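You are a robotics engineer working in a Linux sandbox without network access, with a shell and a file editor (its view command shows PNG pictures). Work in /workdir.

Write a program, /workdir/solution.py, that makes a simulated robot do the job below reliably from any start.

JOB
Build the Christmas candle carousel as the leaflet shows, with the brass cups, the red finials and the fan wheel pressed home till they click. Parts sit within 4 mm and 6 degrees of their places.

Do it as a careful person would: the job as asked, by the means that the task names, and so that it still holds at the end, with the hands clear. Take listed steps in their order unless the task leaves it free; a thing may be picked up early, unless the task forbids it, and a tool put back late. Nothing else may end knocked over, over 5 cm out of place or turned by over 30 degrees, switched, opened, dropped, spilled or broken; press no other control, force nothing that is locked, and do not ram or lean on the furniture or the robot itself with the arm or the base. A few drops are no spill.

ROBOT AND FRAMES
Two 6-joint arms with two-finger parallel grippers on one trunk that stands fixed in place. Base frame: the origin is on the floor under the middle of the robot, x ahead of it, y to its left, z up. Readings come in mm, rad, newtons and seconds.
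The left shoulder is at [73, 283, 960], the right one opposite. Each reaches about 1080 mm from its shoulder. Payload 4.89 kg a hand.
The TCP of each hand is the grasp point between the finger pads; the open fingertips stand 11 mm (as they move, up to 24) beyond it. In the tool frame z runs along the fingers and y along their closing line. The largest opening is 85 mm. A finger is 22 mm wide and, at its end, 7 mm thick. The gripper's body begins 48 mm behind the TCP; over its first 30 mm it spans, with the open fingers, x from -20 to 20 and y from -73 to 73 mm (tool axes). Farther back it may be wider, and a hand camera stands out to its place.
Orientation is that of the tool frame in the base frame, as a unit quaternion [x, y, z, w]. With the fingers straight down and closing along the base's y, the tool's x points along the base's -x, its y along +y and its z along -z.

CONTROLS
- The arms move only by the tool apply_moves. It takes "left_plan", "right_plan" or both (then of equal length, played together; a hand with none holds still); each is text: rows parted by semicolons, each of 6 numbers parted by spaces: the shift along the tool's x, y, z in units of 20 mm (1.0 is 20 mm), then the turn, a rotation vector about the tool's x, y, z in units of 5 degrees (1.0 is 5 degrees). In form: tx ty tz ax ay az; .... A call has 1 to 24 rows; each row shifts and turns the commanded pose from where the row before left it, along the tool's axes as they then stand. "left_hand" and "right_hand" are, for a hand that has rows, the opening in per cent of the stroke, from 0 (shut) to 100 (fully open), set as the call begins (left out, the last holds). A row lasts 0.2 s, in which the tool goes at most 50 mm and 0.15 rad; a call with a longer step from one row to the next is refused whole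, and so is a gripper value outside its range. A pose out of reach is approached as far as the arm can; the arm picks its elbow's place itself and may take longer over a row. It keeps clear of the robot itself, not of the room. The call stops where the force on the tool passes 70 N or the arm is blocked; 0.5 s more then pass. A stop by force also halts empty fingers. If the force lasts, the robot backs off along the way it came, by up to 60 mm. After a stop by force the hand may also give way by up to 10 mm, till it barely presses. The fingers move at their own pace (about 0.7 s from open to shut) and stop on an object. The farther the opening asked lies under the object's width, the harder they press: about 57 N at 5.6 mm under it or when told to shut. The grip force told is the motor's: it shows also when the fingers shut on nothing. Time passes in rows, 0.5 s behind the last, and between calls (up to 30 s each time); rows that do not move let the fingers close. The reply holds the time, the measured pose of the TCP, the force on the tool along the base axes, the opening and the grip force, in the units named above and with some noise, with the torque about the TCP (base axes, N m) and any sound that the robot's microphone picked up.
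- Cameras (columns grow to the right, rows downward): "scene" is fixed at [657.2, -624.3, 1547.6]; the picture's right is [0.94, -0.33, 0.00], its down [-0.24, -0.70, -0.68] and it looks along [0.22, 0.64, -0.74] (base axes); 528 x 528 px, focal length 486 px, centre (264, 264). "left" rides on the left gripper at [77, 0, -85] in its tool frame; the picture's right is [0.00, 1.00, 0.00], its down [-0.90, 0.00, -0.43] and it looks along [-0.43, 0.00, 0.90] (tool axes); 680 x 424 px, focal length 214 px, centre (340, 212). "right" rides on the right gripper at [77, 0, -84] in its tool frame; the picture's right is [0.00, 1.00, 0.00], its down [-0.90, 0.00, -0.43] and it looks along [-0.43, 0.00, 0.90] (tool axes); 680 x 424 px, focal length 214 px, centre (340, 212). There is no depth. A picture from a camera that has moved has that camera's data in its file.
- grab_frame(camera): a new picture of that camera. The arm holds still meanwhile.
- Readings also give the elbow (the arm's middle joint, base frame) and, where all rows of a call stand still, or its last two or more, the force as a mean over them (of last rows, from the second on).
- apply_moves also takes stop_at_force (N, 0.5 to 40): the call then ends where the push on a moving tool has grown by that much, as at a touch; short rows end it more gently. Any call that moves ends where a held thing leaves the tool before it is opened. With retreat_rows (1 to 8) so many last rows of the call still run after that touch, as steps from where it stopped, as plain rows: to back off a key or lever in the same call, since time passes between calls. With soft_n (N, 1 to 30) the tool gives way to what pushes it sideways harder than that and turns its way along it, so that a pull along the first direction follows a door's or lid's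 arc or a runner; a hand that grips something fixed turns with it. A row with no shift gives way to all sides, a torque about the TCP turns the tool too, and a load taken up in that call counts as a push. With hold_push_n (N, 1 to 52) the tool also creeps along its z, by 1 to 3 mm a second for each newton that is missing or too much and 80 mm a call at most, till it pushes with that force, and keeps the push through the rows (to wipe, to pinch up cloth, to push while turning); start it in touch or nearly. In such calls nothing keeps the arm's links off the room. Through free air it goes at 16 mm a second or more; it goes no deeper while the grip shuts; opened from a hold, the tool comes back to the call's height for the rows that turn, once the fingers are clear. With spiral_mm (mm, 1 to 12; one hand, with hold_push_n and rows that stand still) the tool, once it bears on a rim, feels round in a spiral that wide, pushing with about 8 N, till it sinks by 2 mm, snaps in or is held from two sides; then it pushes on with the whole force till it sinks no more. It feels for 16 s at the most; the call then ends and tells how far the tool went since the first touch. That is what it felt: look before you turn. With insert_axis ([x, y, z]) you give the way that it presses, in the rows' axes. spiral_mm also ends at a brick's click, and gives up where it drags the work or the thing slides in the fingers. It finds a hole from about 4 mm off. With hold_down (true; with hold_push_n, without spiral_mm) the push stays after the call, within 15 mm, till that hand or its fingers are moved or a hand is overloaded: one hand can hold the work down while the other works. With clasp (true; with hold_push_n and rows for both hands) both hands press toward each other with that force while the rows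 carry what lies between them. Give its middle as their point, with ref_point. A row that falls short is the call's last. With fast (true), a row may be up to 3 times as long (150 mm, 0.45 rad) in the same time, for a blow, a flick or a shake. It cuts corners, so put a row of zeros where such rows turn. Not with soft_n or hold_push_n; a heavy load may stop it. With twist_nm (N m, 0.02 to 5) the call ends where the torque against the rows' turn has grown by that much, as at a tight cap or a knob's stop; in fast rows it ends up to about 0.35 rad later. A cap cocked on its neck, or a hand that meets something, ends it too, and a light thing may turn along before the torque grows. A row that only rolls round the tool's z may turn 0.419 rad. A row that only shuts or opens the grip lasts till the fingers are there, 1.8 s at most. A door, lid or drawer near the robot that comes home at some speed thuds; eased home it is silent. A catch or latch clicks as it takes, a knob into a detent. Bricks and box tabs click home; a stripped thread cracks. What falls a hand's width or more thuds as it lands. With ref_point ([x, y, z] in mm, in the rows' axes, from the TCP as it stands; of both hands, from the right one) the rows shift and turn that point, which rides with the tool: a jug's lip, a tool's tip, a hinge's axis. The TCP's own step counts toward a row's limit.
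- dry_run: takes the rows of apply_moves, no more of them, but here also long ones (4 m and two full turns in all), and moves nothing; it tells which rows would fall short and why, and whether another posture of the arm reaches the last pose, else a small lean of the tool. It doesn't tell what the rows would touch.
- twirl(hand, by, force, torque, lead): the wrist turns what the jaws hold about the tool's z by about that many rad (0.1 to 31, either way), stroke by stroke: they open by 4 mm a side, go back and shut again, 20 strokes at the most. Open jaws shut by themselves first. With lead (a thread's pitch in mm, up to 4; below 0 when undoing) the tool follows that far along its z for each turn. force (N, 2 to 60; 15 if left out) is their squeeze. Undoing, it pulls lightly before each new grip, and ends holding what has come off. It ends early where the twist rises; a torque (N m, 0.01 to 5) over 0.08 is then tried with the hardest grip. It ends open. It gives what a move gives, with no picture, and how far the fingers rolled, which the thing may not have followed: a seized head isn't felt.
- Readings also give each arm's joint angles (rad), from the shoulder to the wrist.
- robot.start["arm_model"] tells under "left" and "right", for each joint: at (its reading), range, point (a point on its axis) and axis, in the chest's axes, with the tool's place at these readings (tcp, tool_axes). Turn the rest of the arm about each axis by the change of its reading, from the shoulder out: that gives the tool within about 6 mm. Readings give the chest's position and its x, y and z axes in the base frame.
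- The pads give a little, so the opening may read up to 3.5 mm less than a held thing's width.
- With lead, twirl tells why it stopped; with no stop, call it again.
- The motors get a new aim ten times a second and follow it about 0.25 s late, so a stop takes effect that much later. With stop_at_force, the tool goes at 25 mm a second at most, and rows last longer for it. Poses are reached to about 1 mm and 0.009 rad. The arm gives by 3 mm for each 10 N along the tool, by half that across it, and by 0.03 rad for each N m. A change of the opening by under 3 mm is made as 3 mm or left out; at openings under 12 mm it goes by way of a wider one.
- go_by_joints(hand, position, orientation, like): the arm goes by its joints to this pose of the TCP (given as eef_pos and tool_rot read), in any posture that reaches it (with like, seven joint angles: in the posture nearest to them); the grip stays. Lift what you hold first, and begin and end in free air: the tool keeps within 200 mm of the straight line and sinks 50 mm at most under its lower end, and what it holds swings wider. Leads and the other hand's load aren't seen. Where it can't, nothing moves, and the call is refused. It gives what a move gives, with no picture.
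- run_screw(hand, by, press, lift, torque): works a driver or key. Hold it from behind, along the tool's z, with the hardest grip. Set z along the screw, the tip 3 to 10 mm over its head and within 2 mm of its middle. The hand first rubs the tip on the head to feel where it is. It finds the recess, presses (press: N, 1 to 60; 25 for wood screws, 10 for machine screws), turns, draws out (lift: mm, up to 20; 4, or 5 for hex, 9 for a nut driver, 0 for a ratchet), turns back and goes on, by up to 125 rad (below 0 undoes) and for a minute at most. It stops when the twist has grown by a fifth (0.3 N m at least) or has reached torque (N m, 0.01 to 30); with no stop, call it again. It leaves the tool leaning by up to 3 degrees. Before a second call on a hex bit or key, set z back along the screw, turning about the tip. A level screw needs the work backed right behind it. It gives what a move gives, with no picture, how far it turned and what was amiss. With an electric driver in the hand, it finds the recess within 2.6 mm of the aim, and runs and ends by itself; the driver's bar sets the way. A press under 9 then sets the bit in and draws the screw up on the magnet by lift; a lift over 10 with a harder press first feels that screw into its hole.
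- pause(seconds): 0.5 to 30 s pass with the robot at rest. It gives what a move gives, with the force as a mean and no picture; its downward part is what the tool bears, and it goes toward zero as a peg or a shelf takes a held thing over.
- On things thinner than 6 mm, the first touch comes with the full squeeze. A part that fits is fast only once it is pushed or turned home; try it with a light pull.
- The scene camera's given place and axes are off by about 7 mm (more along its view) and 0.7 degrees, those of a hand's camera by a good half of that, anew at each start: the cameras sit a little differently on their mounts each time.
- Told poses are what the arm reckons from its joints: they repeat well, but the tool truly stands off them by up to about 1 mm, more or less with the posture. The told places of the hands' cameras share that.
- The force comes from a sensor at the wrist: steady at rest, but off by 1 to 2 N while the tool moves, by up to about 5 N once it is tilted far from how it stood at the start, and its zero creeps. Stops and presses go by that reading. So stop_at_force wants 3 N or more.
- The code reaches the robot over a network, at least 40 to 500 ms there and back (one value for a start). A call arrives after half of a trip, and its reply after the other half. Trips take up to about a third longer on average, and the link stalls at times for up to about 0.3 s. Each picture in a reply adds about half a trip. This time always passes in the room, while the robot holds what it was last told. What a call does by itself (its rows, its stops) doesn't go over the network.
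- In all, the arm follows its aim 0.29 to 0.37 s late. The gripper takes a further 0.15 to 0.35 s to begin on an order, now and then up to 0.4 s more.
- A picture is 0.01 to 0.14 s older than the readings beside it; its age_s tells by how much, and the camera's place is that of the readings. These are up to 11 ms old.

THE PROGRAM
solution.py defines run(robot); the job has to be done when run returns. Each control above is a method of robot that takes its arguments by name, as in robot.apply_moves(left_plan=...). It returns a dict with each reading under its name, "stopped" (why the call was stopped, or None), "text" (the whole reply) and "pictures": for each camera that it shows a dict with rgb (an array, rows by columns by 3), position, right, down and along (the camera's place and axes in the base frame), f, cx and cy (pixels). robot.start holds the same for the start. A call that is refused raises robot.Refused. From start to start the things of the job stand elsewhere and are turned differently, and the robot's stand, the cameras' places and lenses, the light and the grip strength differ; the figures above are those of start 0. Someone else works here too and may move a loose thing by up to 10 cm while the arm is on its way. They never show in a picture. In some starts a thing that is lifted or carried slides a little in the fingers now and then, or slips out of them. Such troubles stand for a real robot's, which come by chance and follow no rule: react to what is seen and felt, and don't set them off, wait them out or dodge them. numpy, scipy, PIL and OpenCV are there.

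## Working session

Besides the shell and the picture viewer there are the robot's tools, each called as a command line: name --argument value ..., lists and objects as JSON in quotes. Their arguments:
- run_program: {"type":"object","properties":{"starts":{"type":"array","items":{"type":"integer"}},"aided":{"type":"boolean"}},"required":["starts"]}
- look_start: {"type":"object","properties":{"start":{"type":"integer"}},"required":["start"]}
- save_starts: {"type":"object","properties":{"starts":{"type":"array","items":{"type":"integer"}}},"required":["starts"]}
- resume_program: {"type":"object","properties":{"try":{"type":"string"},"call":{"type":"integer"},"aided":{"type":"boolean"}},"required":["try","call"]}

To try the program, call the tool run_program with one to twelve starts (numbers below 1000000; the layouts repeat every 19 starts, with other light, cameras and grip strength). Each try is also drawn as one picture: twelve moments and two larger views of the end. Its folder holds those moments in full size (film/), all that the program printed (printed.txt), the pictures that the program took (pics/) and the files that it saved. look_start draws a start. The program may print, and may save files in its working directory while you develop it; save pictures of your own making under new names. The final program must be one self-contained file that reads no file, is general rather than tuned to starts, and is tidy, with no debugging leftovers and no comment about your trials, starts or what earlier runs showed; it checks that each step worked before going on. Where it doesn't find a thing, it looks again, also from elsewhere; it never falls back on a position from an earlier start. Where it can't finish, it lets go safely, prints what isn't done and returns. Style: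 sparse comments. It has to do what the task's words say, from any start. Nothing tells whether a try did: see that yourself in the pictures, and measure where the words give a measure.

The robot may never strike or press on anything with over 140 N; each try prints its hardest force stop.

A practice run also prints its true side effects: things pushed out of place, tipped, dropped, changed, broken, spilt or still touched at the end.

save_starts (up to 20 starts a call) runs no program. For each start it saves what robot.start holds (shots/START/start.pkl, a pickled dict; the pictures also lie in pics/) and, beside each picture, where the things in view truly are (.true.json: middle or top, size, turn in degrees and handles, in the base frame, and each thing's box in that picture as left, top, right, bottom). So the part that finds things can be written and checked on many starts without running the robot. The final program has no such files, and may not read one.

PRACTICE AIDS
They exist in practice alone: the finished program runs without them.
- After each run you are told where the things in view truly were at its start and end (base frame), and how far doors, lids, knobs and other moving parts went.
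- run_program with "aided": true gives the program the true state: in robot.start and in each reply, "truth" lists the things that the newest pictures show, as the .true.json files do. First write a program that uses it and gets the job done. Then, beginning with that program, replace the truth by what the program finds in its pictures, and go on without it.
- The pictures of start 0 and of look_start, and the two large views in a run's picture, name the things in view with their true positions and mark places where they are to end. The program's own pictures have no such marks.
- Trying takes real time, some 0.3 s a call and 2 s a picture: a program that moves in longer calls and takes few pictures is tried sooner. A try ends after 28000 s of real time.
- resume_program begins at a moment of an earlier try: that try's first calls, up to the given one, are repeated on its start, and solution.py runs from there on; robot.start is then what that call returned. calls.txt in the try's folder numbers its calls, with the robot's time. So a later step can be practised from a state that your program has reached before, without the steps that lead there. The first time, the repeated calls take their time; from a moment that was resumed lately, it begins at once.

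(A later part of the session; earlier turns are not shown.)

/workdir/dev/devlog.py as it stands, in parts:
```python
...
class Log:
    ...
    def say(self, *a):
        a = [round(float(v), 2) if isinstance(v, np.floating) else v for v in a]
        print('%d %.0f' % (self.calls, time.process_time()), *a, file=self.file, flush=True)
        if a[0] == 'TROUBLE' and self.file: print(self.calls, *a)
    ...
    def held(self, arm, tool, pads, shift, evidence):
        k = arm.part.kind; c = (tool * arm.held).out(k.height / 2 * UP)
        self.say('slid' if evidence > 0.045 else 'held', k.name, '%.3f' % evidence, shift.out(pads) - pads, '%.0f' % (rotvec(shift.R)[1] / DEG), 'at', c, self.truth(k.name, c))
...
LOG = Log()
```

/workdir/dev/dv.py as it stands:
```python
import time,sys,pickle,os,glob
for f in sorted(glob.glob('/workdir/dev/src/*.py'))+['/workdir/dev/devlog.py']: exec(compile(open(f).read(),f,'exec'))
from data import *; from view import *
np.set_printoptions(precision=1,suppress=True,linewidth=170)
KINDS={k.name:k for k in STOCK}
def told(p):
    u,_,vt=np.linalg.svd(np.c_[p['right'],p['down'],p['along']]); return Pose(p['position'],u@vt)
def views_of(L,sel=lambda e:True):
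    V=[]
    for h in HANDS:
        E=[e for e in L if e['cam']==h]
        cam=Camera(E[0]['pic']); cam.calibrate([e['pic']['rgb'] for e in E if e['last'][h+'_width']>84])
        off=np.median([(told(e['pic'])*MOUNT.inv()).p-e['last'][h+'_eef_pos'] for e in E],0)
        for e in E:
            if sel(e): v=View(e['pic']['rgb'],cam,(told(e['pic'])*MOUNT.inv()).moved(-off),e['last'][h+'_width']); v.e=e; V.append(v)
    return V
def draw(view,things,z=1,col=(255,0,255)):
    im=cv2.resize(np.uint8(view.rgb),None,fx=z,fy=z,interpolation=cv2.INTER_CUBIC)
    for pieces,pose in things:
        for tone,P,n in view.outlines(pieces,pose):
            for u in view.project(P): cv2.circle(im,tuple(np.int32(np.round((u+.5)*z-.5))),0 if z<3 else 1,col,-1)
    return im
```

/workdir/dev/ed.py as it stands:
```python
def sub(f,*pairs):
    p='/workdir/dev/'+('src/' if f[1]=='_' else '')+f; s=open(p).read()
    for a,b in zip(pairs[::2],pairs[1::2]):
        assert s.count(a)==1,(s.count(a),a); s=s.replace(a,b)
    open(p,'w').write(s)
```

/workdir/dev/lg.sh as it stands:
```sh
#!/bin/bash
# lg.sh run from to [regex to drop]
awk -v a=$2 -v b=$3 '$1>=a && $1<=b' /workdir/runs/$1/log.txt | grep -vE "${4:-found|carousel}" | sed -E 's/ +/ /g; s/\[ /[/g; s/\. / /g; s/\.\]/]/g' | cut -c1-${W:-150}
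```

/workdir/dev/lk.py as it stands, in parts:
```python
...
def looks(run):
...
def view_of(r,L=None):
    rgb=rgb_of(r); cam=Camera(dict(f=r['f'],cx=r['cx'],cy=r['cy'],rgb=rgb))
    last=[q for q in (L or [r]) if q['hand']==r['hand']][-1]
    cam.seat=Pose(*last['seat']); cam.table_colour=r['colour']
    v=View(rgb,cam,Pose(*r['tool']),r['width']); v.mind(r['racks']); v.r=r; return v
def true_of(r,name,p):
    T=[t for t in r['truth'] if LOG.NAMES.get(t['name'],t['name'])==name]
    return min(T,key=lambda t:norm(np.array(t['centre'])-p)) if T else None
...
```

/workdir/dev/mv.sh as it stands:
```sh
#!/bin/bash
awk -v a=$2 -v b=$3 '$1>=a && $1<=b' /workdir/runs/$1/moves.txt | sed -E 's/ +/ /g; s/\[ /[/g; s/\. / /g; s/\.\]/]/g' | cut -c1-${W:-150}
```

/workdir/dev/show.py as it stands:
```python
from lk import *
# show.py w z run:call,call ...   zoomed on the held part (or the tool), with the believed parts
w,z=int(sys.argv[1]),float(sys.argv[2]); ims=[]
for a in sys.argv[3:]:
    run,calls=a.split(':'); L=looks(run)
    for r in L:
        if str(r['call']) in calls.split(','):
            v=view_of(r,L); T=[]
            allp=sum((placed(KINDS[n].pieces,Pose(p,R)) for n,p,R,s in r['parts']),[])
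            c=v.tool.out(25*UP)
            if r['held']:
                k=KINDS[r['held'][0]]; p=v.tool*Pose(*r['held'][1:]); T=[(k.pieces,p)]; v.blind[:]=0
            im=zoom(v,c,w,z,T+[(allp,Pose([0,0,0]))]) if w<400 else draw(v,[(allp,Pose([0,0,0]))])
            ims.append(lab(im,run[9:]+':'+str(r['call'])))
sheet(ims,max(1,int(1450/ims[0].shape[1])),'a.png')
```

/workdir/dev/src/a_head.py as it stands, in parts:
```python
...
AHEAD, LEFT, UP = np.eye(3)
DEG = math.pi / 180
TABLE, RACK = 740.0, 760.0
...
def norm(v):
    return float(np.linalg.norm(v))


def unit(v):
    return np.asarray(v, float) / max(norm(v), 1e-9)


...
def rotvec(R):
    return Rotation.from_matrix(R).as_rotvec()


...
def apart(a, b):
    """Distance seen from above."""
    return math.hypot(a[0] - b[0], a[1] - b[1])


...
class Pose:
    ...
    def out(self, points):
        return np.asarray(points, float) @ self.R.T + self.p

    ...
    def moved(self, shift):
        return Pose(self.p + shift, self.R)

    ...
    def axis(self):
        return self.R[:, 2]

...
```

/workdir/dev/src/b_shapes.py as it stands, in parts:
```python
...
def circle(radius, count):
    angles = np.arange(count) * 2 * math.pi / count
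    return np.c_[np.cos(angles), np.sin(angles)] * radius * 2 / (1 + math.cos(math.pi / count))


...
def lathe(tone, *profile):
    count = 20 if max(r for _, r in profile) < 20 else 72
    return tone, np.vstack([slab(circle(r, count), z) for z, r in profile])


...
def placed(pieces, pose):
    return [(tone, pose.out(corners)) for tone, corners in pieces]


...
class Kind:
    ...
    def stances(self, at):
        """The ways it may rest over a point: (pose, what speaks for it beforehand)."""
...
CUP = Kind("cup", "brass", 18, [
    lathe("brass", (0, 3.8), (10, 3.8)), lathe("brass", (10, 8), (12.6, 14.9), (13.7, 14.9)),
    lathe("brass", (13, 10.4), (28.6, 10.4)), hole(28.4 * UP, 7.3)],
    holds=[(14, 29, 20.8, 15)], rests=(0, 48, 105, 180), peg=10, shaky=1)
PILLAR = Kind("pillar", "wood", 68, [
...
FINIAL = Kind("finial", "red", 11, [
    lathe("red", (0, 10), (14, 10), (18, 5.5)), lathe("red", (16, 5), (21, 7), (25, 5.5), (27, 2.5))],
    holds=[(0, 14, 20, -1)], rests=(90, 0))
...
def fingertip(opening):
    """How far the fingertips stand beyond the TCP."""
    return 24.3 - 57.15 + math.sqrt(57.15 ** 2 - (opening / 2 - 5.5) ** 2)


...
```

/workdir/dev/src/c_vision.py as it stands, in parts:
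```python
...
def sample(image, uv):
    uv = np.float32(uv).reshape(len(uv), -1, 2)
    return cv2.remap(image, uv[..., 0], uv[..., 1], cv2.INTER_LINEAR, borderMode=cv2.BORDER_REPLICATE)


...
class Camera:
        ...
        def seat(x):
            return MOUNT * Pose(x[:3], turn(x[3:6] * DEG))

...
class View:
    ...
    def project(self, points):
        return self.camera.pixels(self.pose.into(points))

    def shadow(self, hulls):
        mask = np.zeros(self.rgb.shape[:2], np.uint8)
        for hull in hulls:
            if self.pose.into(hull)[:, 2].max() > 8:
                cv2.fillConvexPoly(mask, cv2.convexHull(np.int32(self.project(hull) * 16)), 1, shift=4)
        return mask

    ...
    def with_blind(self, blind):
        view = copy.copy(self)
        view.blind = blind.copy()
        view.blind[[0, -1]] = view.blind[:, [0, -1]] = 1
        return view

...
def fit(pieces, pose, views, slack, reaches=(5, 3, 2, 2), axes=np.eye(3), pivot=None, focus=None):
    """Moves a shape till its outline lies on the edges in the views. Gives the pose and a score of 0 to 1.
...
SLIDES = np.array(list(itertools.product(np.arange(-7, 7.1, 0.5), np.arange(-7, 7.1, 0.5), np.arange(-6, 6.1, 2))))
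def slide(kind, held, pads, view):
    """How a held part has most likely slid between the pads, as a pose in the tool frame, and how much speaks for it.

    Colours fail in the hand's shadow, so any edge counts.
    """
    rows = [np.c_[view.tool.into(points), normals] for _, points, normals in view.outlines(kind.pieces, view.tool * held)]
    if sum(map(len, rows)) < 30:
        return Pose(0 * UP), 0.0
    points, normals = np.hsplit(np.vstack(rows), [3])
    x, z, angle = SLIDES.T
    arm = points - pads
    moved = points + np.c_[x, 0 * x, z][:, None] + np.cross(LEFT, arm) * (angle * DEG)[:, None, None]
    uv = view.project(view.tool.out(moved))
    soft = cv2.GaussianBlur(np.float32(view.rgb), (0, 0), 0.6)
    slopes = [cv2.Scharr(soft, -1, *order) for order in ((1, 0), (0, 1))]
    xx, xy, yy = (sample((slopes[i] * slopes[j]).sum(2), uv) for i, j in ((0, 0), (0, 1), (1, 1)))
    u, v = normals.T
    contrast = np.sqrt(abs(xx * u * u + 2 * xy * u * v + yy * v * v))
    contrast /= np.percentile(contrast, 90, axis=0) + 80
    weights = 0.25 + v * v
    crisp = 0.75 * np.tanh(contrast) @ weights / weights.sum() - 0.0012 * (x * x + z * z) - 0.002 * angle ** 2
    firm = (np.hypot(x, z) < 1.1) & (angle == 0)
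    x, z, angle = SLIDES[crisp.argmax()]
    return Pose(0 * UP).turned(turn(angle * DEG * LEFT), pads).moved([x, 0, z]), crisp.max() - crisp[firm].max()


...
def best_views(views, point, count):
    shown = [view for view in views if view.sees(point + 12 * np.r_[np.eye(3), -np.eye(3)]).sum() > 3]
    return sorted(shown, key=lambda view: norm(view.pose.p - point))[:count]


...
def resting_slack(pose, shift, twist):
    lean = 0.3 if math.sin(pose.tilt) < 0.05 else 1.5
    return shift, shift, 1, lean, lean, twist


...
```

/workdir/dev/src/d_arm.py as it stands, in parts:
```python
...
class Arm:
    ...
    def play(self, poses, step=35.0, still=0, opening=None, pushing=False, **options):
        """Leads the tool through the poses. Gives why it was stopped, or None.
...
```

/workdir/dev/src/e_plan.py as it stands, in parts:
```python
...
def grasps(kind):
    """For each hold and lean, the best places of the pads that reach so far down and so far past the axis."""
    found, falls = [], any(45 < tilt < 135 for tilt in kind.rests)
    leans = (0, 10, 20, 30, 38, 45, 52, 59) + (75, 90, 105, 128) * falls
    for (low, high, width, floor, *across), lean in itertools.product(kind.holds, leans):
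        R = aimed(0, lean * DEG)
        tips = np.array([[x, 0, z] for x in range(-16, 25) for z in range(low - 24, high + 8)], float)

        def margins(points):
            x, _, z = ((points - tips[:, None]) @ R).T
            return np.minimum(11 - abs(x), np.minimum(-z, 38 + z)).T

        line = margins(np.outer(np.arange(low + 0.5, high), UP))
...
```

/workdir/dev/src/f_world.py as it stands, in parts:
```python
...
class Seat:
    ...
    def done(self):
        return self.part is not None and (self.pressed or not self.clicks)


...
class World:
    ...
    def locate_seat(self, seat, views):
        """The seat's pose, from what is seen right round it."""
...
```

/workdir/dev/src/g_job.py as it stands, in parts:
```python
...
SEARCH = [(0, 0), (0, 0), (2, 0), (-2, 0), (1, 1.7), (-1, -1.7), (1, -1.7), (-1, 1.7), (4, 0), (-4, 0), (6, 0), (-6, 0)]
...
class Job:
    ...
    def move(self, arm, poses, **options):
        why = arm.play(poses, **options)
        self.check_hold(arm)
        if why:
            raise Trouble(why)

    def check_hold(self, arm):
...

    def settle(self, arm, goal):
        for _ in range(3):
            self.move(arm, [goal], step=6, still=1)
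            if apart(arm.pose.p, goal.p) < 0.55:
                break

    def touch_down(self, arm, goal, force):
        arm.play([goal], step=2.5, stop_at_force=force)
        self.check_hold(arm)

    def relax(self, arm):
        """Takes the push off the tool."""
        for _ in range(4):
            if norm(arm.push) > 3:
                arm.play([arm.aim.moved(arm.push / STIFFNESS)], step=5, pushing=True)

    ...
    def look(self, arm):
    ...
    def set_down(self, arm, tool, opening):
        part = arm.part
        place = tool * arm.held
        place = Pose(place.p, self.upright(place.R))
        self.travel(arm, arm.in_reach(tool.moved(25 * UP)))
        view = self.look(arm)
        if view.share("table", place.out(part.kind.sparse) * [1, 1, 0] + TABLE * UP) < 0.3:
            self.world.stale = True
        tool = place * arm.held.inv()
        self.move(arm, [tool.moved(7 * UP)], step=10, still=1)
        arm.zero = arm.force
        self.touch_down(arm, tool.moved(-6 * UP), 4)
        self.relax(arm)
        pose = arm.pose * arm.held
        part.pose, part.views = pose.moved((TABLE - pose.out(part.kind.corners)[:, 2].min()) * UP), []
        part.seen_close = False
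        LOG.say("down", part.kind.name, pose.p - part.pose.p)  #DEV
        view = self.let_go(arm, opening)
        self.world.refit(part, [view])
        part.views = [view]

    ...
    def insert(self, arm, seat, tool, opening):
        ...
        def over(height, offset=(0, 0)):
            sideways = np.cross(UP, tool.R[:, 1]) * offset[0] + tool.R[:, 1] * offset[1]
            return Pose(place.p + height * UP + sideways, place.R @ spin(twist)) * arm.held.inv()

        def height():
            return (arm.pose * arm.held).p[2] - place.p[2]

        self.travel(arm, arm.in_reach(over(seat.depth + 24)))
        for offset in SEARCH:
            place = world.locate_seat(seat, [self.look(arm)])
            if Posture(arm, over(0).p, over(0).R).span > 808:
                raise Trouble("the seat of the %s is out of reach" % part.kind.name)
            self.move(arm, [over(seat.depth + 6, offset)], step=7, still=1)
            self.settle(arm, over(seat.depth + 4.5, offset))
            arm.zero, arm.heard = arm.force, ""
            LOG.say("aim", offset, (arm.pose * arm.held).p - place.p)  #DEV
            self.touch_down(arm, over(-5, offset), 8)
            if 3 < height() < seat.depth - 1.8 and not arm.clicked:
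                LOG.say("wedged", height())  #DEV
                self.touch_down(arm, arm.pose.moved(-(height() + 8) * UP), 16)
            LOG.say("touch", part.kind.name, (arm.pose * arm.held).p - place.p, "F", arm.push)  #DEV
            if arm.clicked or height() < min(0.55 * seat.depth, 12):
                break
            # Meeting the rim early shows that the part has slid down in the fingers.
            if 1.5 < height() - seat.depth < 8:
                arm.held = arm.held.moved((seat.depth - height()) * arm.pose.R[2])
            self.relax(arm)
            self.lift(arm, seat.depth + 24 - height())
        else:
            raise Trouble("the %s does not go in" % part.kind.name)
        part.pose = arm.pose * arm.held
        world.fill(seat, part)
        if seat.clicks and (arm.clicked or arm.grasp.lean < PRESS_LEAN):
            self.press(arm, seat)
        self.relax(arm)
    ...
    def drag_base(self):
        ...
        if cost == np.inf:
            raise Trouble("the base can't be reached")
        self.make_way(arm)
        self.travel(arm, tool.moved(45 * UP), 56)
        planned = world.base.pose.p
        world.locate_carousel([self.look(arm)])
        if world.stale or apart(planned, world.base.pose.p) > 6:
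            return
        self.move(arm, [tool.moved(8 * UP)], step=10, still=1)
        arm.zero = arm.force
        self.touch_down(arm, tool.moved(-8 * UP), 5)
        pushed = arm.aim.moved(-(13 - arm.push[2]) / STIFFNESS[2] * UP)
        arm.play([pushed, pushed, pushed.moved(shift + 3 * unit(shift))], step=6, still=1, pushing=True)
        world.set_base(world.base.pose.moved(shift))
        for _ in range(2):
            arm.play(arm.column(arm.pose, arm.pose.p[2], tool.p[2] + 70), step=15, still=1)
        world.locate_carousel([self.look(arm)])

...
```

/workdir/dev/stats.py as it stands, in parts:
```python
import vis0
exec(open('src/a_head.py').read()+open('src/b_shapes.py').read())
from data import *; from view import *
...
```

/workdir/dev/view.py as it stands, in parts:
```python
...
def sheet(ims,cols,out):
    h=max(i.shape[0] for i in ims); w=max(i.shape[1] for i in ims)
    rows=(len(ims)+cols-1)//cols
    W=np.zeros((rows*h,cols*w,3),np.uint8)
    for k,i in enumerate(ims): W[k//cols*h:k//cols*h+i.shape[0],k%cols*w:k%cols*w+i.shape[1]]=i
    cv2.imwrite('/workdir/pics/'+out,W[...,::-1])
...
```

```bash
cd /workdir/dev; ./lg.sh 013_start18 20 175 'sits|carousel|found [^t]|found tr|hole|aim|other' | grep -E "turntable|gone"; ./lg.sh 013_start16 135 185 'sits|carousel|found [^t]|hole|aim|other'; ./mv.sh 013_start16 144 150
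```

```text
31 24 found turntable 0.92 [955.6 -356.4 829.5] 0 | true [955 -356 831] y76 t0
97 33 cost turntable [[4]]
97 33 PLAN turntable t0 right lean 10 c1.0 [954 -356 877] t10 r10 s761 26 -> SEAT [779 10 887] t10 r-35 s706 26
103 33 gone turntable [955.4 -356.4 763.5]
103 33 refit turntable 0.88 0.0 [955.4 -356.4 829.4] 0 moved [-0.1 -0 -0.1] 
103 33 TROUBLE the turntable is not where it was
135 50 found turntable 0.67 [992.2 -459.1 825.3] 18 | true [994 -455 827] y73 t18
135 51 cost turntable [[4]]
135 51 PLAN turntable t18 right lean 38 c0.7 [980 -451 800] t20 r22 s741 31 -> SEAT [776 8 810] t38 r-18 s594 31
137 51 refit turntable 0.8 0.14 [992.8 -461.1 823.7] 19 moved [0.6 0.2 -1.2] | true [998 -441 827] y73 t18
137 51 TROUBLE the turntable is not where it was
169 67 found turntable 0.83 [992 -423.9 825.3] 18 | true [990 -421 827] y71 t18
169 68 cost turntable [[5]]
169 68 PLAN turntable t18 right lean 38 c0.8 [985 -429 818] t20 r-52 s761 31 -> SEAT [774 12 829] t38 r26 s623 31
171 68 refit turntable 0.85 0.46 [991.8 -423.8 826.2] 19 moved [-2 0.7 1.3] | true [987 -419 827] y70 t18
173 68 refit turntable 0.65 0.88 [985.4 -419.3 826.7] 17 moved [1.1 -0.1 -0.3] | true [986 -418 827] y70 t18
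175 68 picked turntable right lean 38 w 13.9 err [0.1 0 0.3]
137 35 cost tree [[5]]
137 35 PLAN tree t0 right lean 20 c1.1 [698 269 778] t20 r-5 s751 45 -> SEAT [792 79 807] t20 r-100 s776 45
143 35 refit tree 0.86 0.88 [699.9 271.5 772.9] 0 moved [0 0.1 0.4] | true [699 271 773] y68 t0
145 35 refit tree 0.86 0.83 [699.9 271.4 773 ] 0 moved [-0 -0 0.4] | true [699 271 773] y68 t0
147 35 picked tree right lean 20 w 26.4 err [0.6 -0 0.7]
149 35 TROUBLE the tree slipped out
182 51 found tree 0.84 [701 272.1 772.5] 0 | true [699 271 773] y65 t0
182 51 cost tree [[5]]
182 51 PLAN tree t0 right lean 20 c1.1 [699 270 778] t20 r-2 s752 45 -> SEAT [793 80 807] t20 r-100 s778 45
185 52 refit tree 0.82 0.83 [700.5 272 772.6] 0 moved [-0.5 -0 0.1] | true [699 271 773] y65 t0
144 305.2 r [697.4 268.7 805.8] e [-0.4 -0.4 -0.5] 0.2 F [-0.7 -0.1 1.2] w 45.6 
146 307.3 r [697.8 269.8 779.3] e [-0 0.7 1 ] 0.4 F [-0.7 0.3 1.1] w 45.6 {'stop_at_force': 6}
147 309.1 r [697.8 269.7 779.2] e [0 -0.1 -0.1] 0.0 F [-1 0.1 1.1] w 26.4 {'right_hand': 0.0}
148 310.6 r [697.7 269.6 803.7] e [-0.1 -0.1 -0.5] 0.0 F [-0.2 0.2 0.4] w 26.4 
149 312.3 r [698.2 269.4 920.3] e [0.5 -0.2 -68.1] 0.0 F [-0.6 0.2 0.4] w 0.0 stopped in row 4 (right hand): the held thing left the tool; the comma 
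150 314.2 r [696.6 267.7 1059.7] e [-0.2 -0.6 -0.3] 0.0 F [-0.6 0.5 0.8] w 0.0 
```

```bash
cd /workdir/dev; cat slips.py; cat th.py; ./mv.sh 013_start17 106 111; python3 slips.py '013*' 2>&1 | tail -20; python3 show.py 260 2.5 013_start17:111,331
```

```text
from lk import *
for run in sys.argv[1:]:
    L=looks(run); ref=None; n=0; pr=None
    for r in L:
        if not r['held']: ref=None; continue
        k=KINDS[r['held'][0]]; tool=Pose(*r['tool']); p=tool*Pose(*r['held'][1:])
        t=true_of(r,k.name,p.out(k.height/2*UP))
        if not t or norm(t['centre']-p.out(k.height/2*UP))>40: continue
        c=tool.into(t['centre'])
        if ref is None: ref=(c,t['tilt'],r['call']); n+=1; continue
        if norm(c-ref[0])>1.8: print(run,r['call'],k.name,'slip in tool',c-ref[0],'base',tool.R@(c-ref[0]),'tilt',t['tilt'],'believed %.0f'%(p.tilt/DEG),'w',r['width'])
    print(run,n,'holds')
from lk import *
import collections
S=collections.defaultdict(list); rng=np.random.default_rng(0)
for run in sys.argv[1:]:
    L=looks(run); prev=None
    for r in L:
        first=not(prev and prev['held']); prev=r
        if not r['held'] or first: continue
        if run[-1]=='9' and 172<r['call']<240 or run[-1]=='0' and r['held'][0]=='cup' and r['call']%3: continue
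        k=KINDS[r['held'][0]]; v=view_of(r,L); held=Pose(*r['held'][1:]); tool=v.tool
        pads=(fingertip(r['width'])-8)*UP
        hulls=[c for n,p,R,s in r['parts'] for _,c in placed(KINDS[n].pieces,Pose(p,R)) if c[:,2].max()>(tool*held).p[2]+5]
        v.blind=v.shadow(hulls); v.blind[[0,-1]]=1; v.racks[:]=0
        m,gain=slide(k,held,pads,v); foot=(m*held).p-held.p
        if gain>0.06: print(run,r['call'],k.name,'gain %.3f'%gain,m.out(pads)-pads,'%.1f'%(rotvec(m.R)[1]/DEG))
        a=rng.uniform(-2.0,2.0); d=tool.R.T@(-UP*math.cos(a)+unit(np.cross(UP,tool.R[:,1]))*math.sin(a))*rng.uniform(2.5,5)
        wrong=held.moved(-d); m2,g2=slide(k,wrong,pads,v)
        S[k.name].append([gain,g2,apart(tool.R@d,(0,0)),apart((tool*m2*wrong).p,(tool*held).p)])
for k,A in S.items():
    A=np.array(A); print(k,len(A),'gain',np.round(np.percentile(A[:,0],[50,90,100]),3).tolist(),'slid gain',np.round(np.percentile(A[:,1],[10,50]),3).tolist(),'err before',np.percentile(A[:,2],[50,90]),'after',np.percentile(A[:,3],[50,90]))
106 226.2 r [958.6 -262.7 874.7] e [-0.1 -0.1 0.4] 0.2 F [0.3 0.1 0.6] w 26.0 {'stop_at_force': 6}
107 227.9 r [958.7 -262.7 874.6] e [0.1 0 -0.1] 0.0 F [0.2 0.2 0.7] w 8.0 {'right_hand': 0.0}
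108 229.5 r [958.7 -262.6 899.5] e [0 0.1 -0.1] 0.0 F [-0.2 -0.2 -1 ] w 8.0 
109 230.5 r [958.7 -262.6 914.1] e [0 0 -0] 0.0 F [-0.1 -0.1 -1.7] w 8.0 
110 233.8 r [763.5 11.6 914.6] e [-0.1 -0.2 0.5] 0.2 F [0 -0.3 -0.9] w 8.0 
Traceback (most recent call last):
  File "/workdir/dev/slips.py", line 3, in <module>
    L=looks(run); ref=None; n=0; pr=None
  File "/workdir/dev/lk.py", line 4, in looks
    with open(f'/workdir/runs/{run}/looks.pkl','rb') as f:
         ~~~~^^^^^^^^^^^^^^^^^^^^^^^^^^^^^^^^^^^^^^^
FileNotFoundError: [Errno 2] No such file or directory: '/workdir/runs/013*/looks.pkl'
```

View /workdir/pics/a.png

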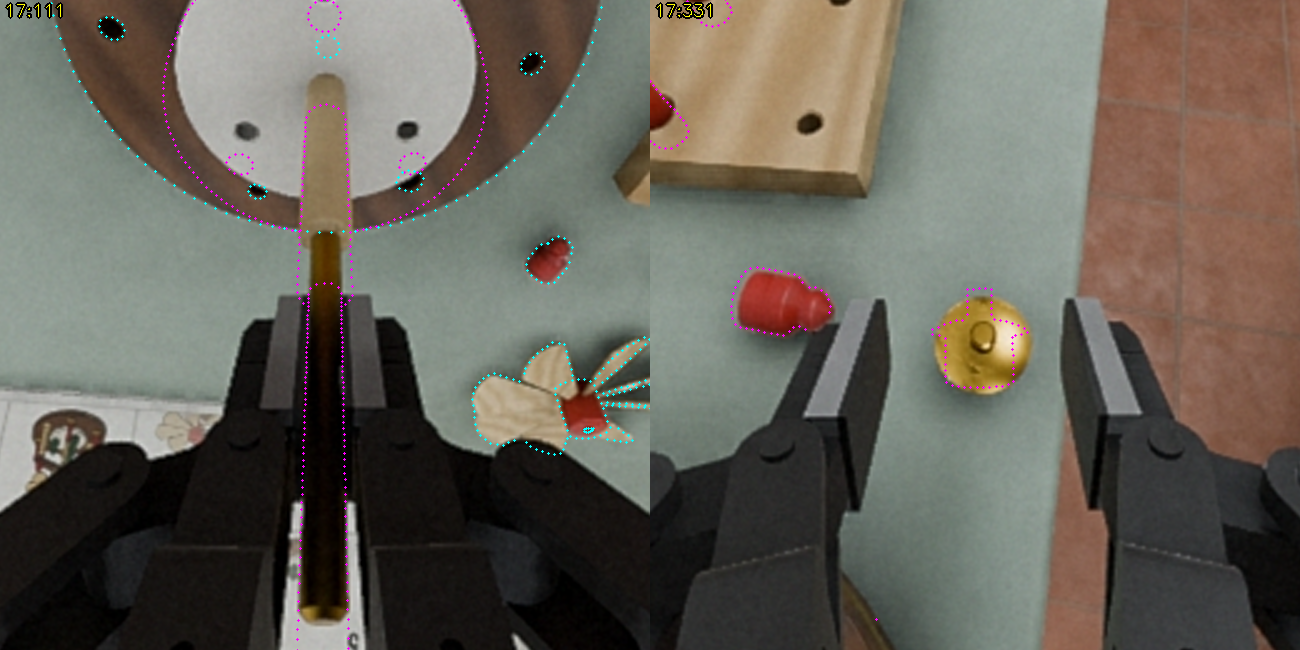

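```bash
cd /workdir/dev; python3 - <<'E'
from ed import sub
sub('c_vision.py',
'''    x, z, angle = SLIDES.T
    arm = points - pads
''','''    slides, free = SLIDES, max(high - low for low, high, *_ in kind.holds)
    if free > 70:
        near = SLIDES[(abs(SLIDES[:, 0]) < 3.1) & (SLIDES[:, 1] == 0)]
        slides = np.vstack([SLIDES] + [near - way * np.r_[held.axis[::2], 0] for way in np.arange(7.5, 24, 0.5)])
    x, z, angle = slides.T
    arm = points - pads
''',
'''    crisp = 0.75 * np.tanh(contrast) @ weights / weights.sum() - 0.0012 * (x * x + z * z) - 0.002 * angle ** 2
''','''    crisp = 0.75 * np.tanh(contrast) @ weights / weights.sum() - 0.1 * np.tanh((x * x + z * z) / 80) - 0.002 * angle ** 2
''',
'''    x, z, angle = SLIDES[crisp.argmax()]''','''    x, z, angle = slides[crisp.argmax()]''')
E
cat > t1.py <<'E'
from lk import *
import collections
S=collections.defaultdict(list)
for run in [os.path.basename(d) for a in sys.argv[1:] for d in sorted(glob.glob('/workdir/runs/'+a))]:
    L=looks(run); prev=None
    for r in L:
        first=not(prev and prev['held']); prev=r
        if not r['held'] or not first or r['held'][0]=='candle': continue
        k=KINDS[r['held'][0]]; v=view_of(r,L); held=Pose(*r['held'][1:]); tool=v.tool
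        pads=(fingertip(r['width'])-8)*UP
        hulls=[c for n,p,R,s in r['parts'] for _,c in placed(KINDS[n].pieces,Pose(p,R)) if c[:,2].max()>(tool*held).p[2]+5]
        v.racks[:]=0
        m,gain=slide(k,held,pads,v.with_blind(v.shadow(hulls)))
        c0,c1=[(tool*h).out(k.height/2*UP) for h in (held,m*held)]; t=true_of(r,k.name,c0)
        if t and norm(t['centre']-c0)>25: t=None
        e=(t['centre']-c0) if t else None
        if gain>0.04 or t and norm(e)>3: print(run[4:],r['call'],k.name,'gain %.3f'%gain,c1-c0,'%.0f'%(rotvec(m.R)[1]/DEG),'true',e,t and t['tilt'])
        S[k.name].append(gain)
print({k:len(v) for k,v in S.items()})
E
python3 t1.py '012*' '013*'
```

```text
start1 281 cup gain 0.053 [ 0.1 -0.2 -1.8] -2 true None None
start1 308 pillar gain 0.100 [-0.8 -0.1  1.3] -2 true [-1.3  0.4 -0.1] 0
start14 46 cross bar gain 0.175 [ 0.   0.  -3.5] 0 true [ 0.5  0.2 -3.4] 0
start5 167 tree gain 0.040 [-0.1  0.2 -1.5] -2 true [ 0.9 -0.8 -0.6] 0
start11 446 finial gain 0.057 [ 4.1 -0.  -1.1] 0 true [ 0.1 -0.3 -0.3] 1
start11 462 finial gain 0.106 [-0.   0.  -2.1] -2 true [-2.1 -0.5 -0.3] 1
start11 498 finial gain 0.121 [-0.5 -0.1 -2. ] 0 true [-0.5 -0.3  0.2] 0
start12 44 finial gain 0.054 [ 0.2  0.  -3.2] 0 true [-1.1  0.2  0.6] 90
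start12 330 finial gain 0.121 [-1.  -1.  -1.5] 0 true [-1.4 -1.5 -0. ] 9
start12 387 finial gain 0.074 [ 0.5  0.1 -2.1] -2 true [-0.4 -0.5 -0.7] 0
start13 111 finial gain 0.110 [ 0.5 -0.  -2.5] 0 true [-2.  -0.  -0.8] 92
start13 174 tree gain 0.340 [ 0.1 -0.  -4.2] -2 true [ 0.3 -0.4 -4.2] 0
start13 410 finial gain 0.068 [ 0.5  0.2 -2.5] 0 true [-0.1 -0.6  0.1] 0
start13 465 finial gain 0.043 [ 0.5 -0.1 -2.1] -2 true [-0.3  0.4 -0.5] 0
start16 323 pillar gain 0.070 [-1.   0.3 -1. ] 0 true [-2.8 -0.3 -0.6] 1
start16 341 pillar gain 0.082 [ 0.7 -0.2 -3.5] 2 true [-2.3 -0.3  0. ] 1
start17 44 finial gain 0.147 [ 1.5  0.  -4.5] 0 true [-0.9 -0.1  0.2] 88
start17 63 finial gain 0.191 [-0.   0.  -2.5] 0 true [-1.7  0.2 -0.1] 91
start17 82 cross bar gain 0.046 [ 0.  0. -2.] 0 true [ 0.3 -0.5 -0.2] 1
start17 111 turntable gain 0.275 [ -0.9  -0.3 -18.3] 0 true [ -0.5  -0.5 -18.3] 0
start17 317 cup gain 0.095 [-0.4 -1.3 -2.2] 0 true [-0.4 -2.1  0.7] 1
start17 385 finial gain 0.193 [ 0.5  0.  -3. ] 0 true [-0.9 -0.2 -1.7] 94
start18 61 finial gain 0.049 [ 1.   1.1 -4. ] 0 true [ 0.1  0.  -0. ] 91
start18 258 tree gain 0.045 [-0.3  0.1 -0.1] -2 true [-0.3 -0.3 -0.2] 0
start18 447 finial gain 0.056 [ 3.8  1.  -1.8] 0 true [1.6 0.9 0.5] 1
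start18 463 finial gain 0.093 [-0.5 -0.1 -1.6] -2 true [-0.5  0.6  0. ] 1
start18 488 finial gain 0.060 [ 0.7  0.7 -3. ] 0 true [ 0.   0.1 -0.6] 90
start18 504 finial gain 0.043 [ 3.8  1.  -1.8] 0 true [ 0.8 -0.3  0.3] 0
start18 520 finial gain 0.060 [ 0. -0. -2.] 0 true [-1.2 -0.  -0.3] 1
{'star': 8, 'cup': 46, 'finial': 34, 'cross bar': 17, 'turntable': 11, 'tree': 43, 'pillar': 13, 'fan wheel': 6}
```

```bash
cd /workdir/dev; python3 show.py 90 4 013_start11:446,462,498 013_start13:410,465 013_start18:447,488 013_start17:63; python3 st.py '013*'
```

```text
turntable tries {4: 1, 1: 5} xy 0.5 z [-1.  -0.6  0.   9.  20.6] | sits [74 74 82] z [-1.8 -0.8  0.6] tilt 0.3
tree tries {1: 18} xy 0.6 z [-2.1 -1.5 -1.3 -0.9 -0.2] | sits [44 48 73] z [-2.9 -1.5  0.2] tilt 1.8
cup tries {1: 21, 4: 1, 2: 1} xy 0.5 z [-1.1  1.2  1.4  1.6  8.4] | sits [32 44 56] z [-4.2 -0.8  0.8] tilt 3.0
     {"'snap'": 23} F [22. 32. 38.] high [-2.3 -0.4  0.1]
pillar tries {6: 1, 1: 8, 2: 1} xy 0.6 z [-3.2 -0.1  0.1  0.4 12.8] | sits [42 60 75] z [-1.8  0.2  1.4] tilt 0.4
cross bar tries {1: 5} xy 0.4 z [-3.   0.4  0.5  0.5  0.6] | sits [61 61 68] z [-1.4 -0.9  0.9] tilt 1.8
finial tries {1: 10} xy 0.6 z [-1.6 -0.6 -0.3  1.2  1.9] | sits [51 68 75] z [-1.5 -0.9  0.3] tilt 2.4
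     {"'snap'": 10} F [11.  22.5 24. ] high [-2.7 -1.6  0.4]
candle tries {1: 18, 2: 1, 4: 1} xy 0.7 z [-0.1  0.   0.2  0.3 14.3] | sits [50 51 59] z [-3.2 -1.5  0. ] tilt 0.8
fan wheel tries {1: 5} xy 0.7 z [1.5 1.8 2.  2.8 3. ] | sits [42 46 64] z [-0.5  0.2  2.2] tilt 1.3
     {"'snap'": 5} F [ 7.  9. 23.] high [1.4 1.7 2.1]
star tries {1: 5} xy 0.5 z [-0.3  0.   0.   0.1  0.3] | sits [32 33 62] z [-1.1  0.1  1.5] tilt 0.7
```

View /workdir/pics/a.png

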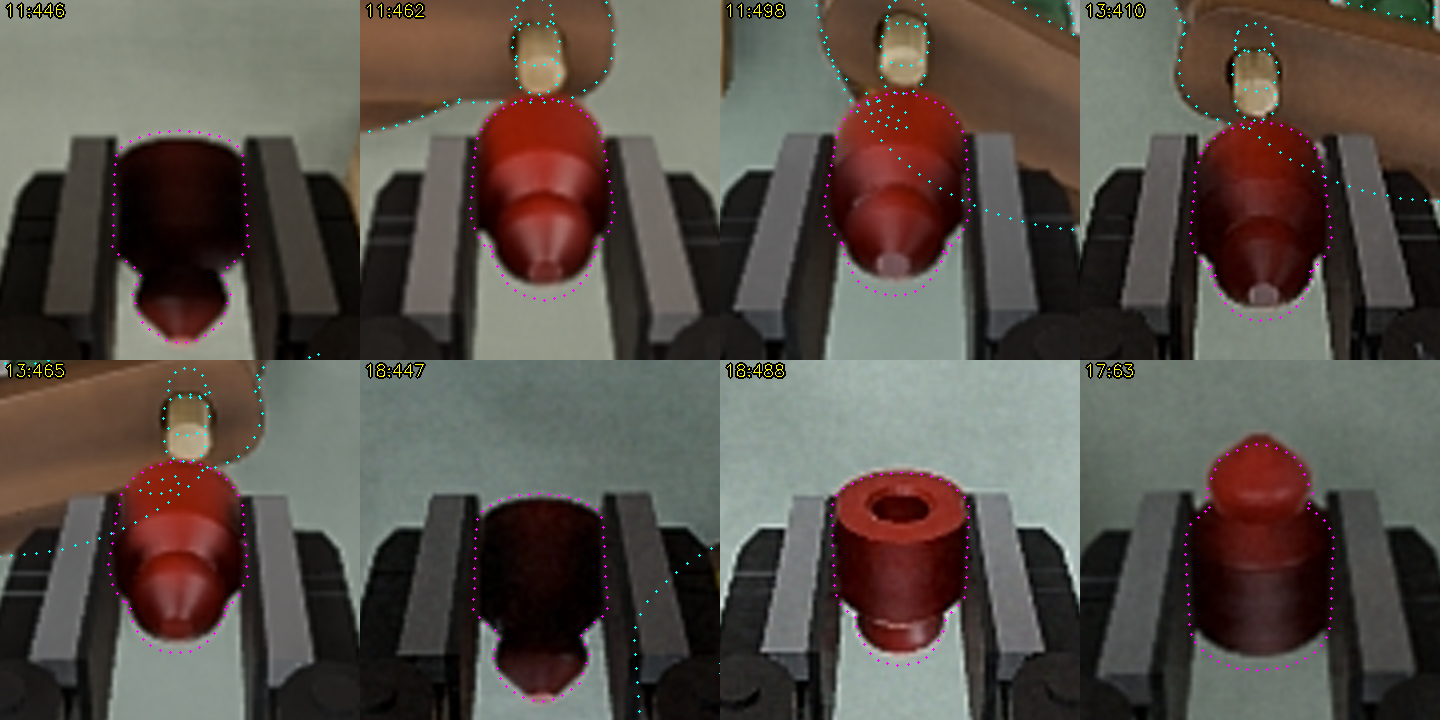

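```bash
cd /workdir/dev; cat > t2.py <<'E'
from lk import *
ims=[]
for run in ('013_start17','013_start13','013_start18','013_start11'):
    L=looks(run); n=0
    for r in L:
        if r['held'] or r['width']>45: continue
        tool=Pose(*r['tool'])
        for nm,p,R,s in r['parts']:
            P=Pose(p,R)
            if nm=='finial' and norm(p-tool.p)<65 and P.tilt>1:
                v=view_of(r,L); d=unit(v.pose.p-p)
                if abs(d@P.axis)<0.3 and n<2:
                    n+=1
                    # rectify onto the plane through the axis that faces the camera
                    P,_=fit(FINIAL.pieces,P,[v],(3,3,0.01,.01,.01,5),(3,2,2))
                    e=unit(np.cross(P.axis,d)); a,b=np.meshgrid(np.arange(-14,14,1/12),np.arange(30,-4,-1/12))
                    pts=P.p+a[...,None]*e+b[...,None]*P.axis
                    im=np.ascontiguousarray(sample(v.rgb,v.project(pts)))
                    for z in range(0,30,2): cv2.line(im,(0,(30-z)*12),(24 if z%10==0 else 10,(30-z)*12),(0,0,0))
                    for tone,c in FINIAL.pieces:
                        for x,y,z in c:
                            if abs(y)<1e-6: cv2.circle(im,(int((x+14)*12),int((30-z)*12)),2,(0,255,255),-1)
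                    ims.append(lab(im,'%.2f'%(d@P.axis)))
sheet(ims,4,'a.png')
E
python3 t2.py
```

```text
(no output)
```

View /workdir/pics/a.png

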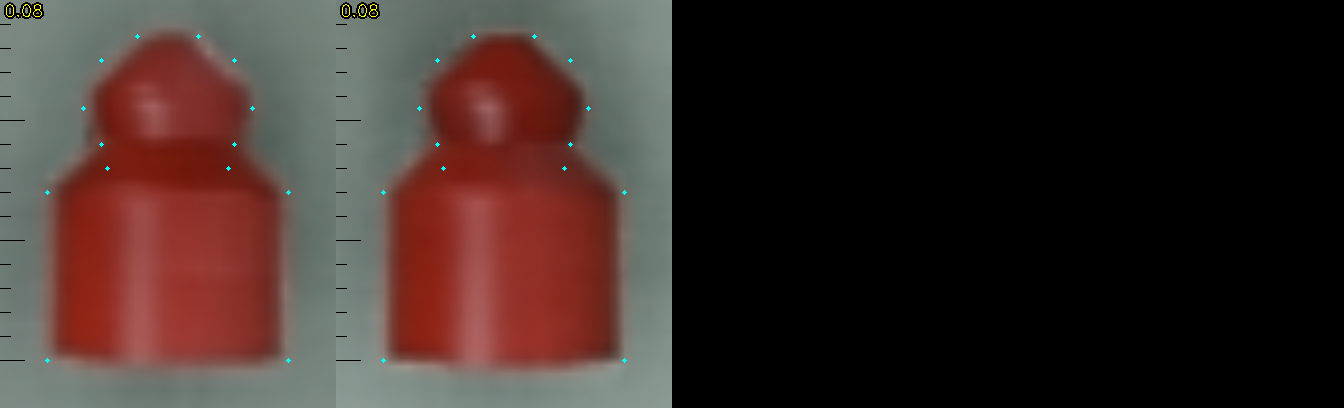

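```bash
cd /workdir/dev; python3 - <<'E'
from ed import sub
sub('b_shapes.py','''lathe("red", (0, 10), (14, 10), (18, 5.5)), lathe("red", (16, 5), (21, 7), (25, 5.5), (27, 2.5))]''',
'''lathe("red", (0, 9.8), (14, 9.8), (18, 5.8)), lathe("red", (18, 5.8), (20, 6.8), (22, 6.7), (27, 1.7))]''')
E
python3 t1.py '013*' | grep -E "finial"; for k in 11 12 13 16 17 18; do grep -E "touch|PLAN|slid" ../runs/013_start$k/log.txt | awk '/PLAN/{if(n>2)print s; s="";n=0} /touch/{n++} {s=s "\n" $0} END{if(n>2)print s}' | sed -E 's/ +/ /g; s/\[ /[/g' | cut -c1-120; done
```

```text
start12 330 finial gain 0.104 [-1.1 -1.1  0.3] 0 true [-1.4 -1.5 -0. ] 9
start13 111 finial gain 0.113 [-1.5  0.  -0.5] 0 true [-2.  -0.  -0.8] 92
start13 392 finial gain 0.060 [-0. -0.  3.] -2 true [0.6 0.5 1.7] 6
start17 44 finial gain 0.148 [-0.5  0.  -2. ] 0 true [-0.9 -0.1  0.2] 88
start17 63 finial gain 0.201 [-1.   0.  -1.5] 0 true [-1.7  0.2 -0.1] 91
start17 385 finial gain 0.219 [-1.   0.  -1.5] 0 true [-0.9 -0.2 -1.7] 94
{'tree': 23, 'star': 6, 'cross bar': 11, 'turntable': 6, 'cup': 24, 'pillar': 10, 'finial': 28, 'fan wheel': 5}

133 56 PLAN turntable t18 right lean 52 c1.2 [1034. -140. 804.] t34 r8 s789 31 -> SEAT [756. 57. 808.] t52 r-17 s583 31
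150 56 touch turntable [-0. -0.1 11.9] F [0.4 0.8 1.3]
155 57 touch turntable [0.1 -0. 11.6] F [0.4 0.6 1.7]
157 57 slid turntable 0.059 [0. 0. 0.] 2 at [766.7 68.8 874.9] | true [768. 70. 875.] y136 t2
161 57 touch turntable [-0.9 -1.8 10.4] F [0.1 -0.3 -0.4]
163 58 slid turntable 0.125 [0.5 0. -0.5] -2 at [765.4 67.4 874.3] | true [765. 66. 875.] y136 t3
167 58 touch turntable [2.1 1.1 -0.5] F [-2.7 -1.5 15. ]

309 67 PLAN cup t0 right lean 10 c0.9 [943. -245. 781.] t10 r5 s752 39 -> SEAT [711. 135. 791.] t10 r63 s734 39
324 68 touch cup [1.1 -0.4 8.2] F [0.3 -0.9 0. ]
329 68 touch cup [0.9 0. 8.4] F [0.2 -0.5 0.2]
334 69 touch cup [-2.1 0.2 10.1] F [0.4 -0.1 1.5]
339 69 touch cup [1.9 -1.1 1.2] F [0.1 -0.1 0.7]

347 70 PLAN pillar t0 left lean 0 c1.0 [810. 427. 863.] t0 r-38 s653 40 -> SEAT [788. 147. 863.] t0 r-26 s681 40
363 70 touch pillar [-0.1 -0.2 12.8] F [0.4 0.2 1.8]
368 71 touch pillar [0.4 -0.1 12.9] F [0.1 -0.3 0.8]
375 71 touch pillar [-2.4 -1.3 13. ] F [-0.1 -0.3 1.7]
382 71 touch pillar [2.3 0.3 12.8] F [1. -0.8 1.1]
384 71 slid pillar 0.051 [1. 0. 1.] 2 at [789. 148.4 858.3] | true [786. 148. 858.] y-116 t2
387 71 touch pillar [-0.4 0.6 11.8] F [-0.6 1.3 -0.1]
392 71 touch pillar [1.6 -1.2 -1. ] F [-1.8 0.7 6. ]

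574 106 PLAN candle t0 right lean 0 c0.7 [809. -331. 802.] t0 r4 s647 32 -> SEAT [712. 64. 823.] t0 r46 s709 32
587 107 touch candle [-0.4 0.3 14.3] F [0.4 -0.2 0.5]
592 107 touch candle [-0.4 0.1 14.1] F [-0.2 0.5 0.6]
599 107 touch candle [-2.1 0.6 14.2] F [0.4 0.2 1.4]
604 107 touch candle [2. -0.9 0.2] F [-0.7 0.4 0.7]
```

```bash
cd /workdir/dev; python3 - <<'E'
from ed import sub
sub('b_shapes.py','''holds=[(14, 29, 20.8, 15)]''','''holds=[(14, 29, 20.8, 15), (0, 10, 7.6, -5)]''')
sub('e_plan.py','''(75, 90, 105, 128) * falls
''','''(75, 90, 105, 128) * falls + (143, 158) * (kind is CUP)
''')
sub('g_job.py',
'''        for offset in SEARCH:
            place = world.locate_seat(seat, [self.look(arm)])
''','''        offsets = itertools.cycle(SEARCH)
        for _ in range(len(SEARCH) + 2):
            offset, place = next(offsets), world.locate_seat(seat, [self.look(arm)])
''',
'''            self.move(arm, [over(seat.depth + 6, offset)], step=7, still=1)
            self.settle(arm, over(seat.depth + 4.5, offset))
            arm.zero, arm.heard = arm.force, ""
            LOG.say("aim", offset, (arm.pose * arm.held).p - place.p)  #DEV
            self.touch_down(arm, over(-5, offset), 8)
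''','''            self.touch_down(arm, over(seat.depth + 4.5, offset), over(-10, offset), 8)
''',
'''                self.touch_down(arm, arm.pose.moved(-(height() + 8) * UP), 16)
''','''                self.feel(arm, arm.pose.moved(-(height() + 8) * UP), 16)
''',
'''            if 1.5 < height() - seat.depth < 8:
                arm.held = arm.held.moved((seat.depth - height()) * arm.pose.R[2])
''','''            if height() > seat.depth + 1.5:
                arm.held = arm.held.moved((seat.depth - height()) * arm.pose.R[2])
                offsets = itertools.cycle(SEARCH[1:])
''',
'''    def settle(self, arm, goal):
        for _ in range(3):
            self.move(arm, [goal], step=6, still=1)
            if apart(arm.pose.p, goal.p) < 0.55:
                break

    def touch_down(self, arm, goal, force):
        arm.play([goal], step=2.5, stop_at_force=force)
        self.check_hold(arm)
''','''    def feel(self, arm, goal, force, step=2.5):
        """Moves toward the goal till something is touched. Gives whether it was."""
        touched = arm.play([goal], step=step, still=1, stop_at_force=force)
        self.check_hold(arm)
        return bool(touched)

    def touch_down(self, arm, near, goal, force):
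        """Lines up at a near pose, then goes on slowly toward the goal, till something is touched."""
        arm.zero, arm.heard = arm.force, ""
        for tries in range(4):
            if self.feel(arm, near, force, step=5):
                return
            if tries and apart(arm.pose.p, near.p) < 0.55:
                break
        self.feel(arm, goal, force)
''',
'''        self.move(arm, [tool.moved(7 * UP)], step=10, still=1)
        arm.zero = arm.force
        self.touch_down(arm, tool.moved(-6 * UP), 4)
''','''        self.touch_down(arm, tool.moved(6 * UP), tool.moved(-20 * UP), 4)
''',
'''        self.move(arm, [tool.moved(8 * UP)], step=10, still=1)
        arm.zero = arm.force
        self.touch_down(arm, tool.moved(-8 * UP), 5)
''','''        self.touch_down(arm, tool.moved(6 * UP), tool.moved(-8 * UP), 5)
''',
'''            if tries and apart(arm.pose.p, near.p) < 0.55:''','''            if apart(arm.pose.p, near.p) < 0.55:''',
'''        for tries in range(4):''','''        for _ in range(4):''')
E
cat > t3.py <<'E'
from lk import *
for run in [os.path.basename(d) for a in sys.argv[1:] for d in sorted(glob.glob('/workdir/runs/'+a))]:
    L=looks(run); done=[]
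    for i,r in enumerate(L):
        if r['held'] or not 36<r['width']<42: continue
        tool=Pose(*r['tool'])
        for nm,p,R,s in r['parts']:
            P=Pose(p,R); c=P.out(CUP.middle)
            if nm=='cup' and not s and apart(c,tool.p)<25 and all(norm(c-d)>8 for d in done):
                done.append(c); k=max(j for j in range(13,i) if all(q['width']>84 for q in L[j-13:j+1]))
                V=[view_of(q,L) for q in L[k-13:k+1]]; out=[]
                for views in ([view_of(r,L)]+best_views(V,c,3),best_views(V,c,7)):
                    S={}
                    for pose,odds in CUP.stances(c):
                        if abs(pose.out(CUP.corners)[:,2].min()-TABLE)<1:
                            t=round(pose.tilt/DEG); S[t]=max(S.get(t,0),int(100*fit(CUP.pieces,pose,views,resting_slack(pose,8,15),(9,5,4,2,2))[1]))
                    out.append(list(S.values()))
                print(run[4:],r['call'],round(P.tilt/DEG),out)
E
python3 t3.py 013_start17 013_start18 013_start11
```

```text
start17 222 0 [[75, 55, 61, 71], [71, 47, 48, 65]]
start17 248 0 [[68, 48, 46, 56], [66, 45, 49, 52]]
start17 282 0 [[72, 55, 66, 56], [65, 47, 53, 46]]
start17 309 48 [[40, 72, 54, 58], [40, 68, 53, 51]]
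start17 331 108 [[52, 50, 48, 69], [39, 45, 48, 63]]
start17 334 0 [[53, 55, 55, 73], [39, 45, 46, 62]]
start18 271 0 [[70, 51, 58, 65], [70, 48, 47, 51]]
start18 295 0 [[74, 54, 62, 67], [70, 47, 54, 56]]
start18 321 0 [[72, 51, 49, 67], [72, 50, 50, 49]]
start18 350 0 [[73, 50, 56, 62], [68, 46, 52, 43]]
start11 240 0 [[71, 54, 52, 64], [69, 49, 46, 50]]
start11 266 0 [[75, 55, 59, 74], [70, 52, 49, 67]]
start11 290 0 [[74, 52, 58, 68], [68, 48, 47, 58]]
start11 312 0 [[73, 54, 61, 49], [61, 42, 49, 40]]
```

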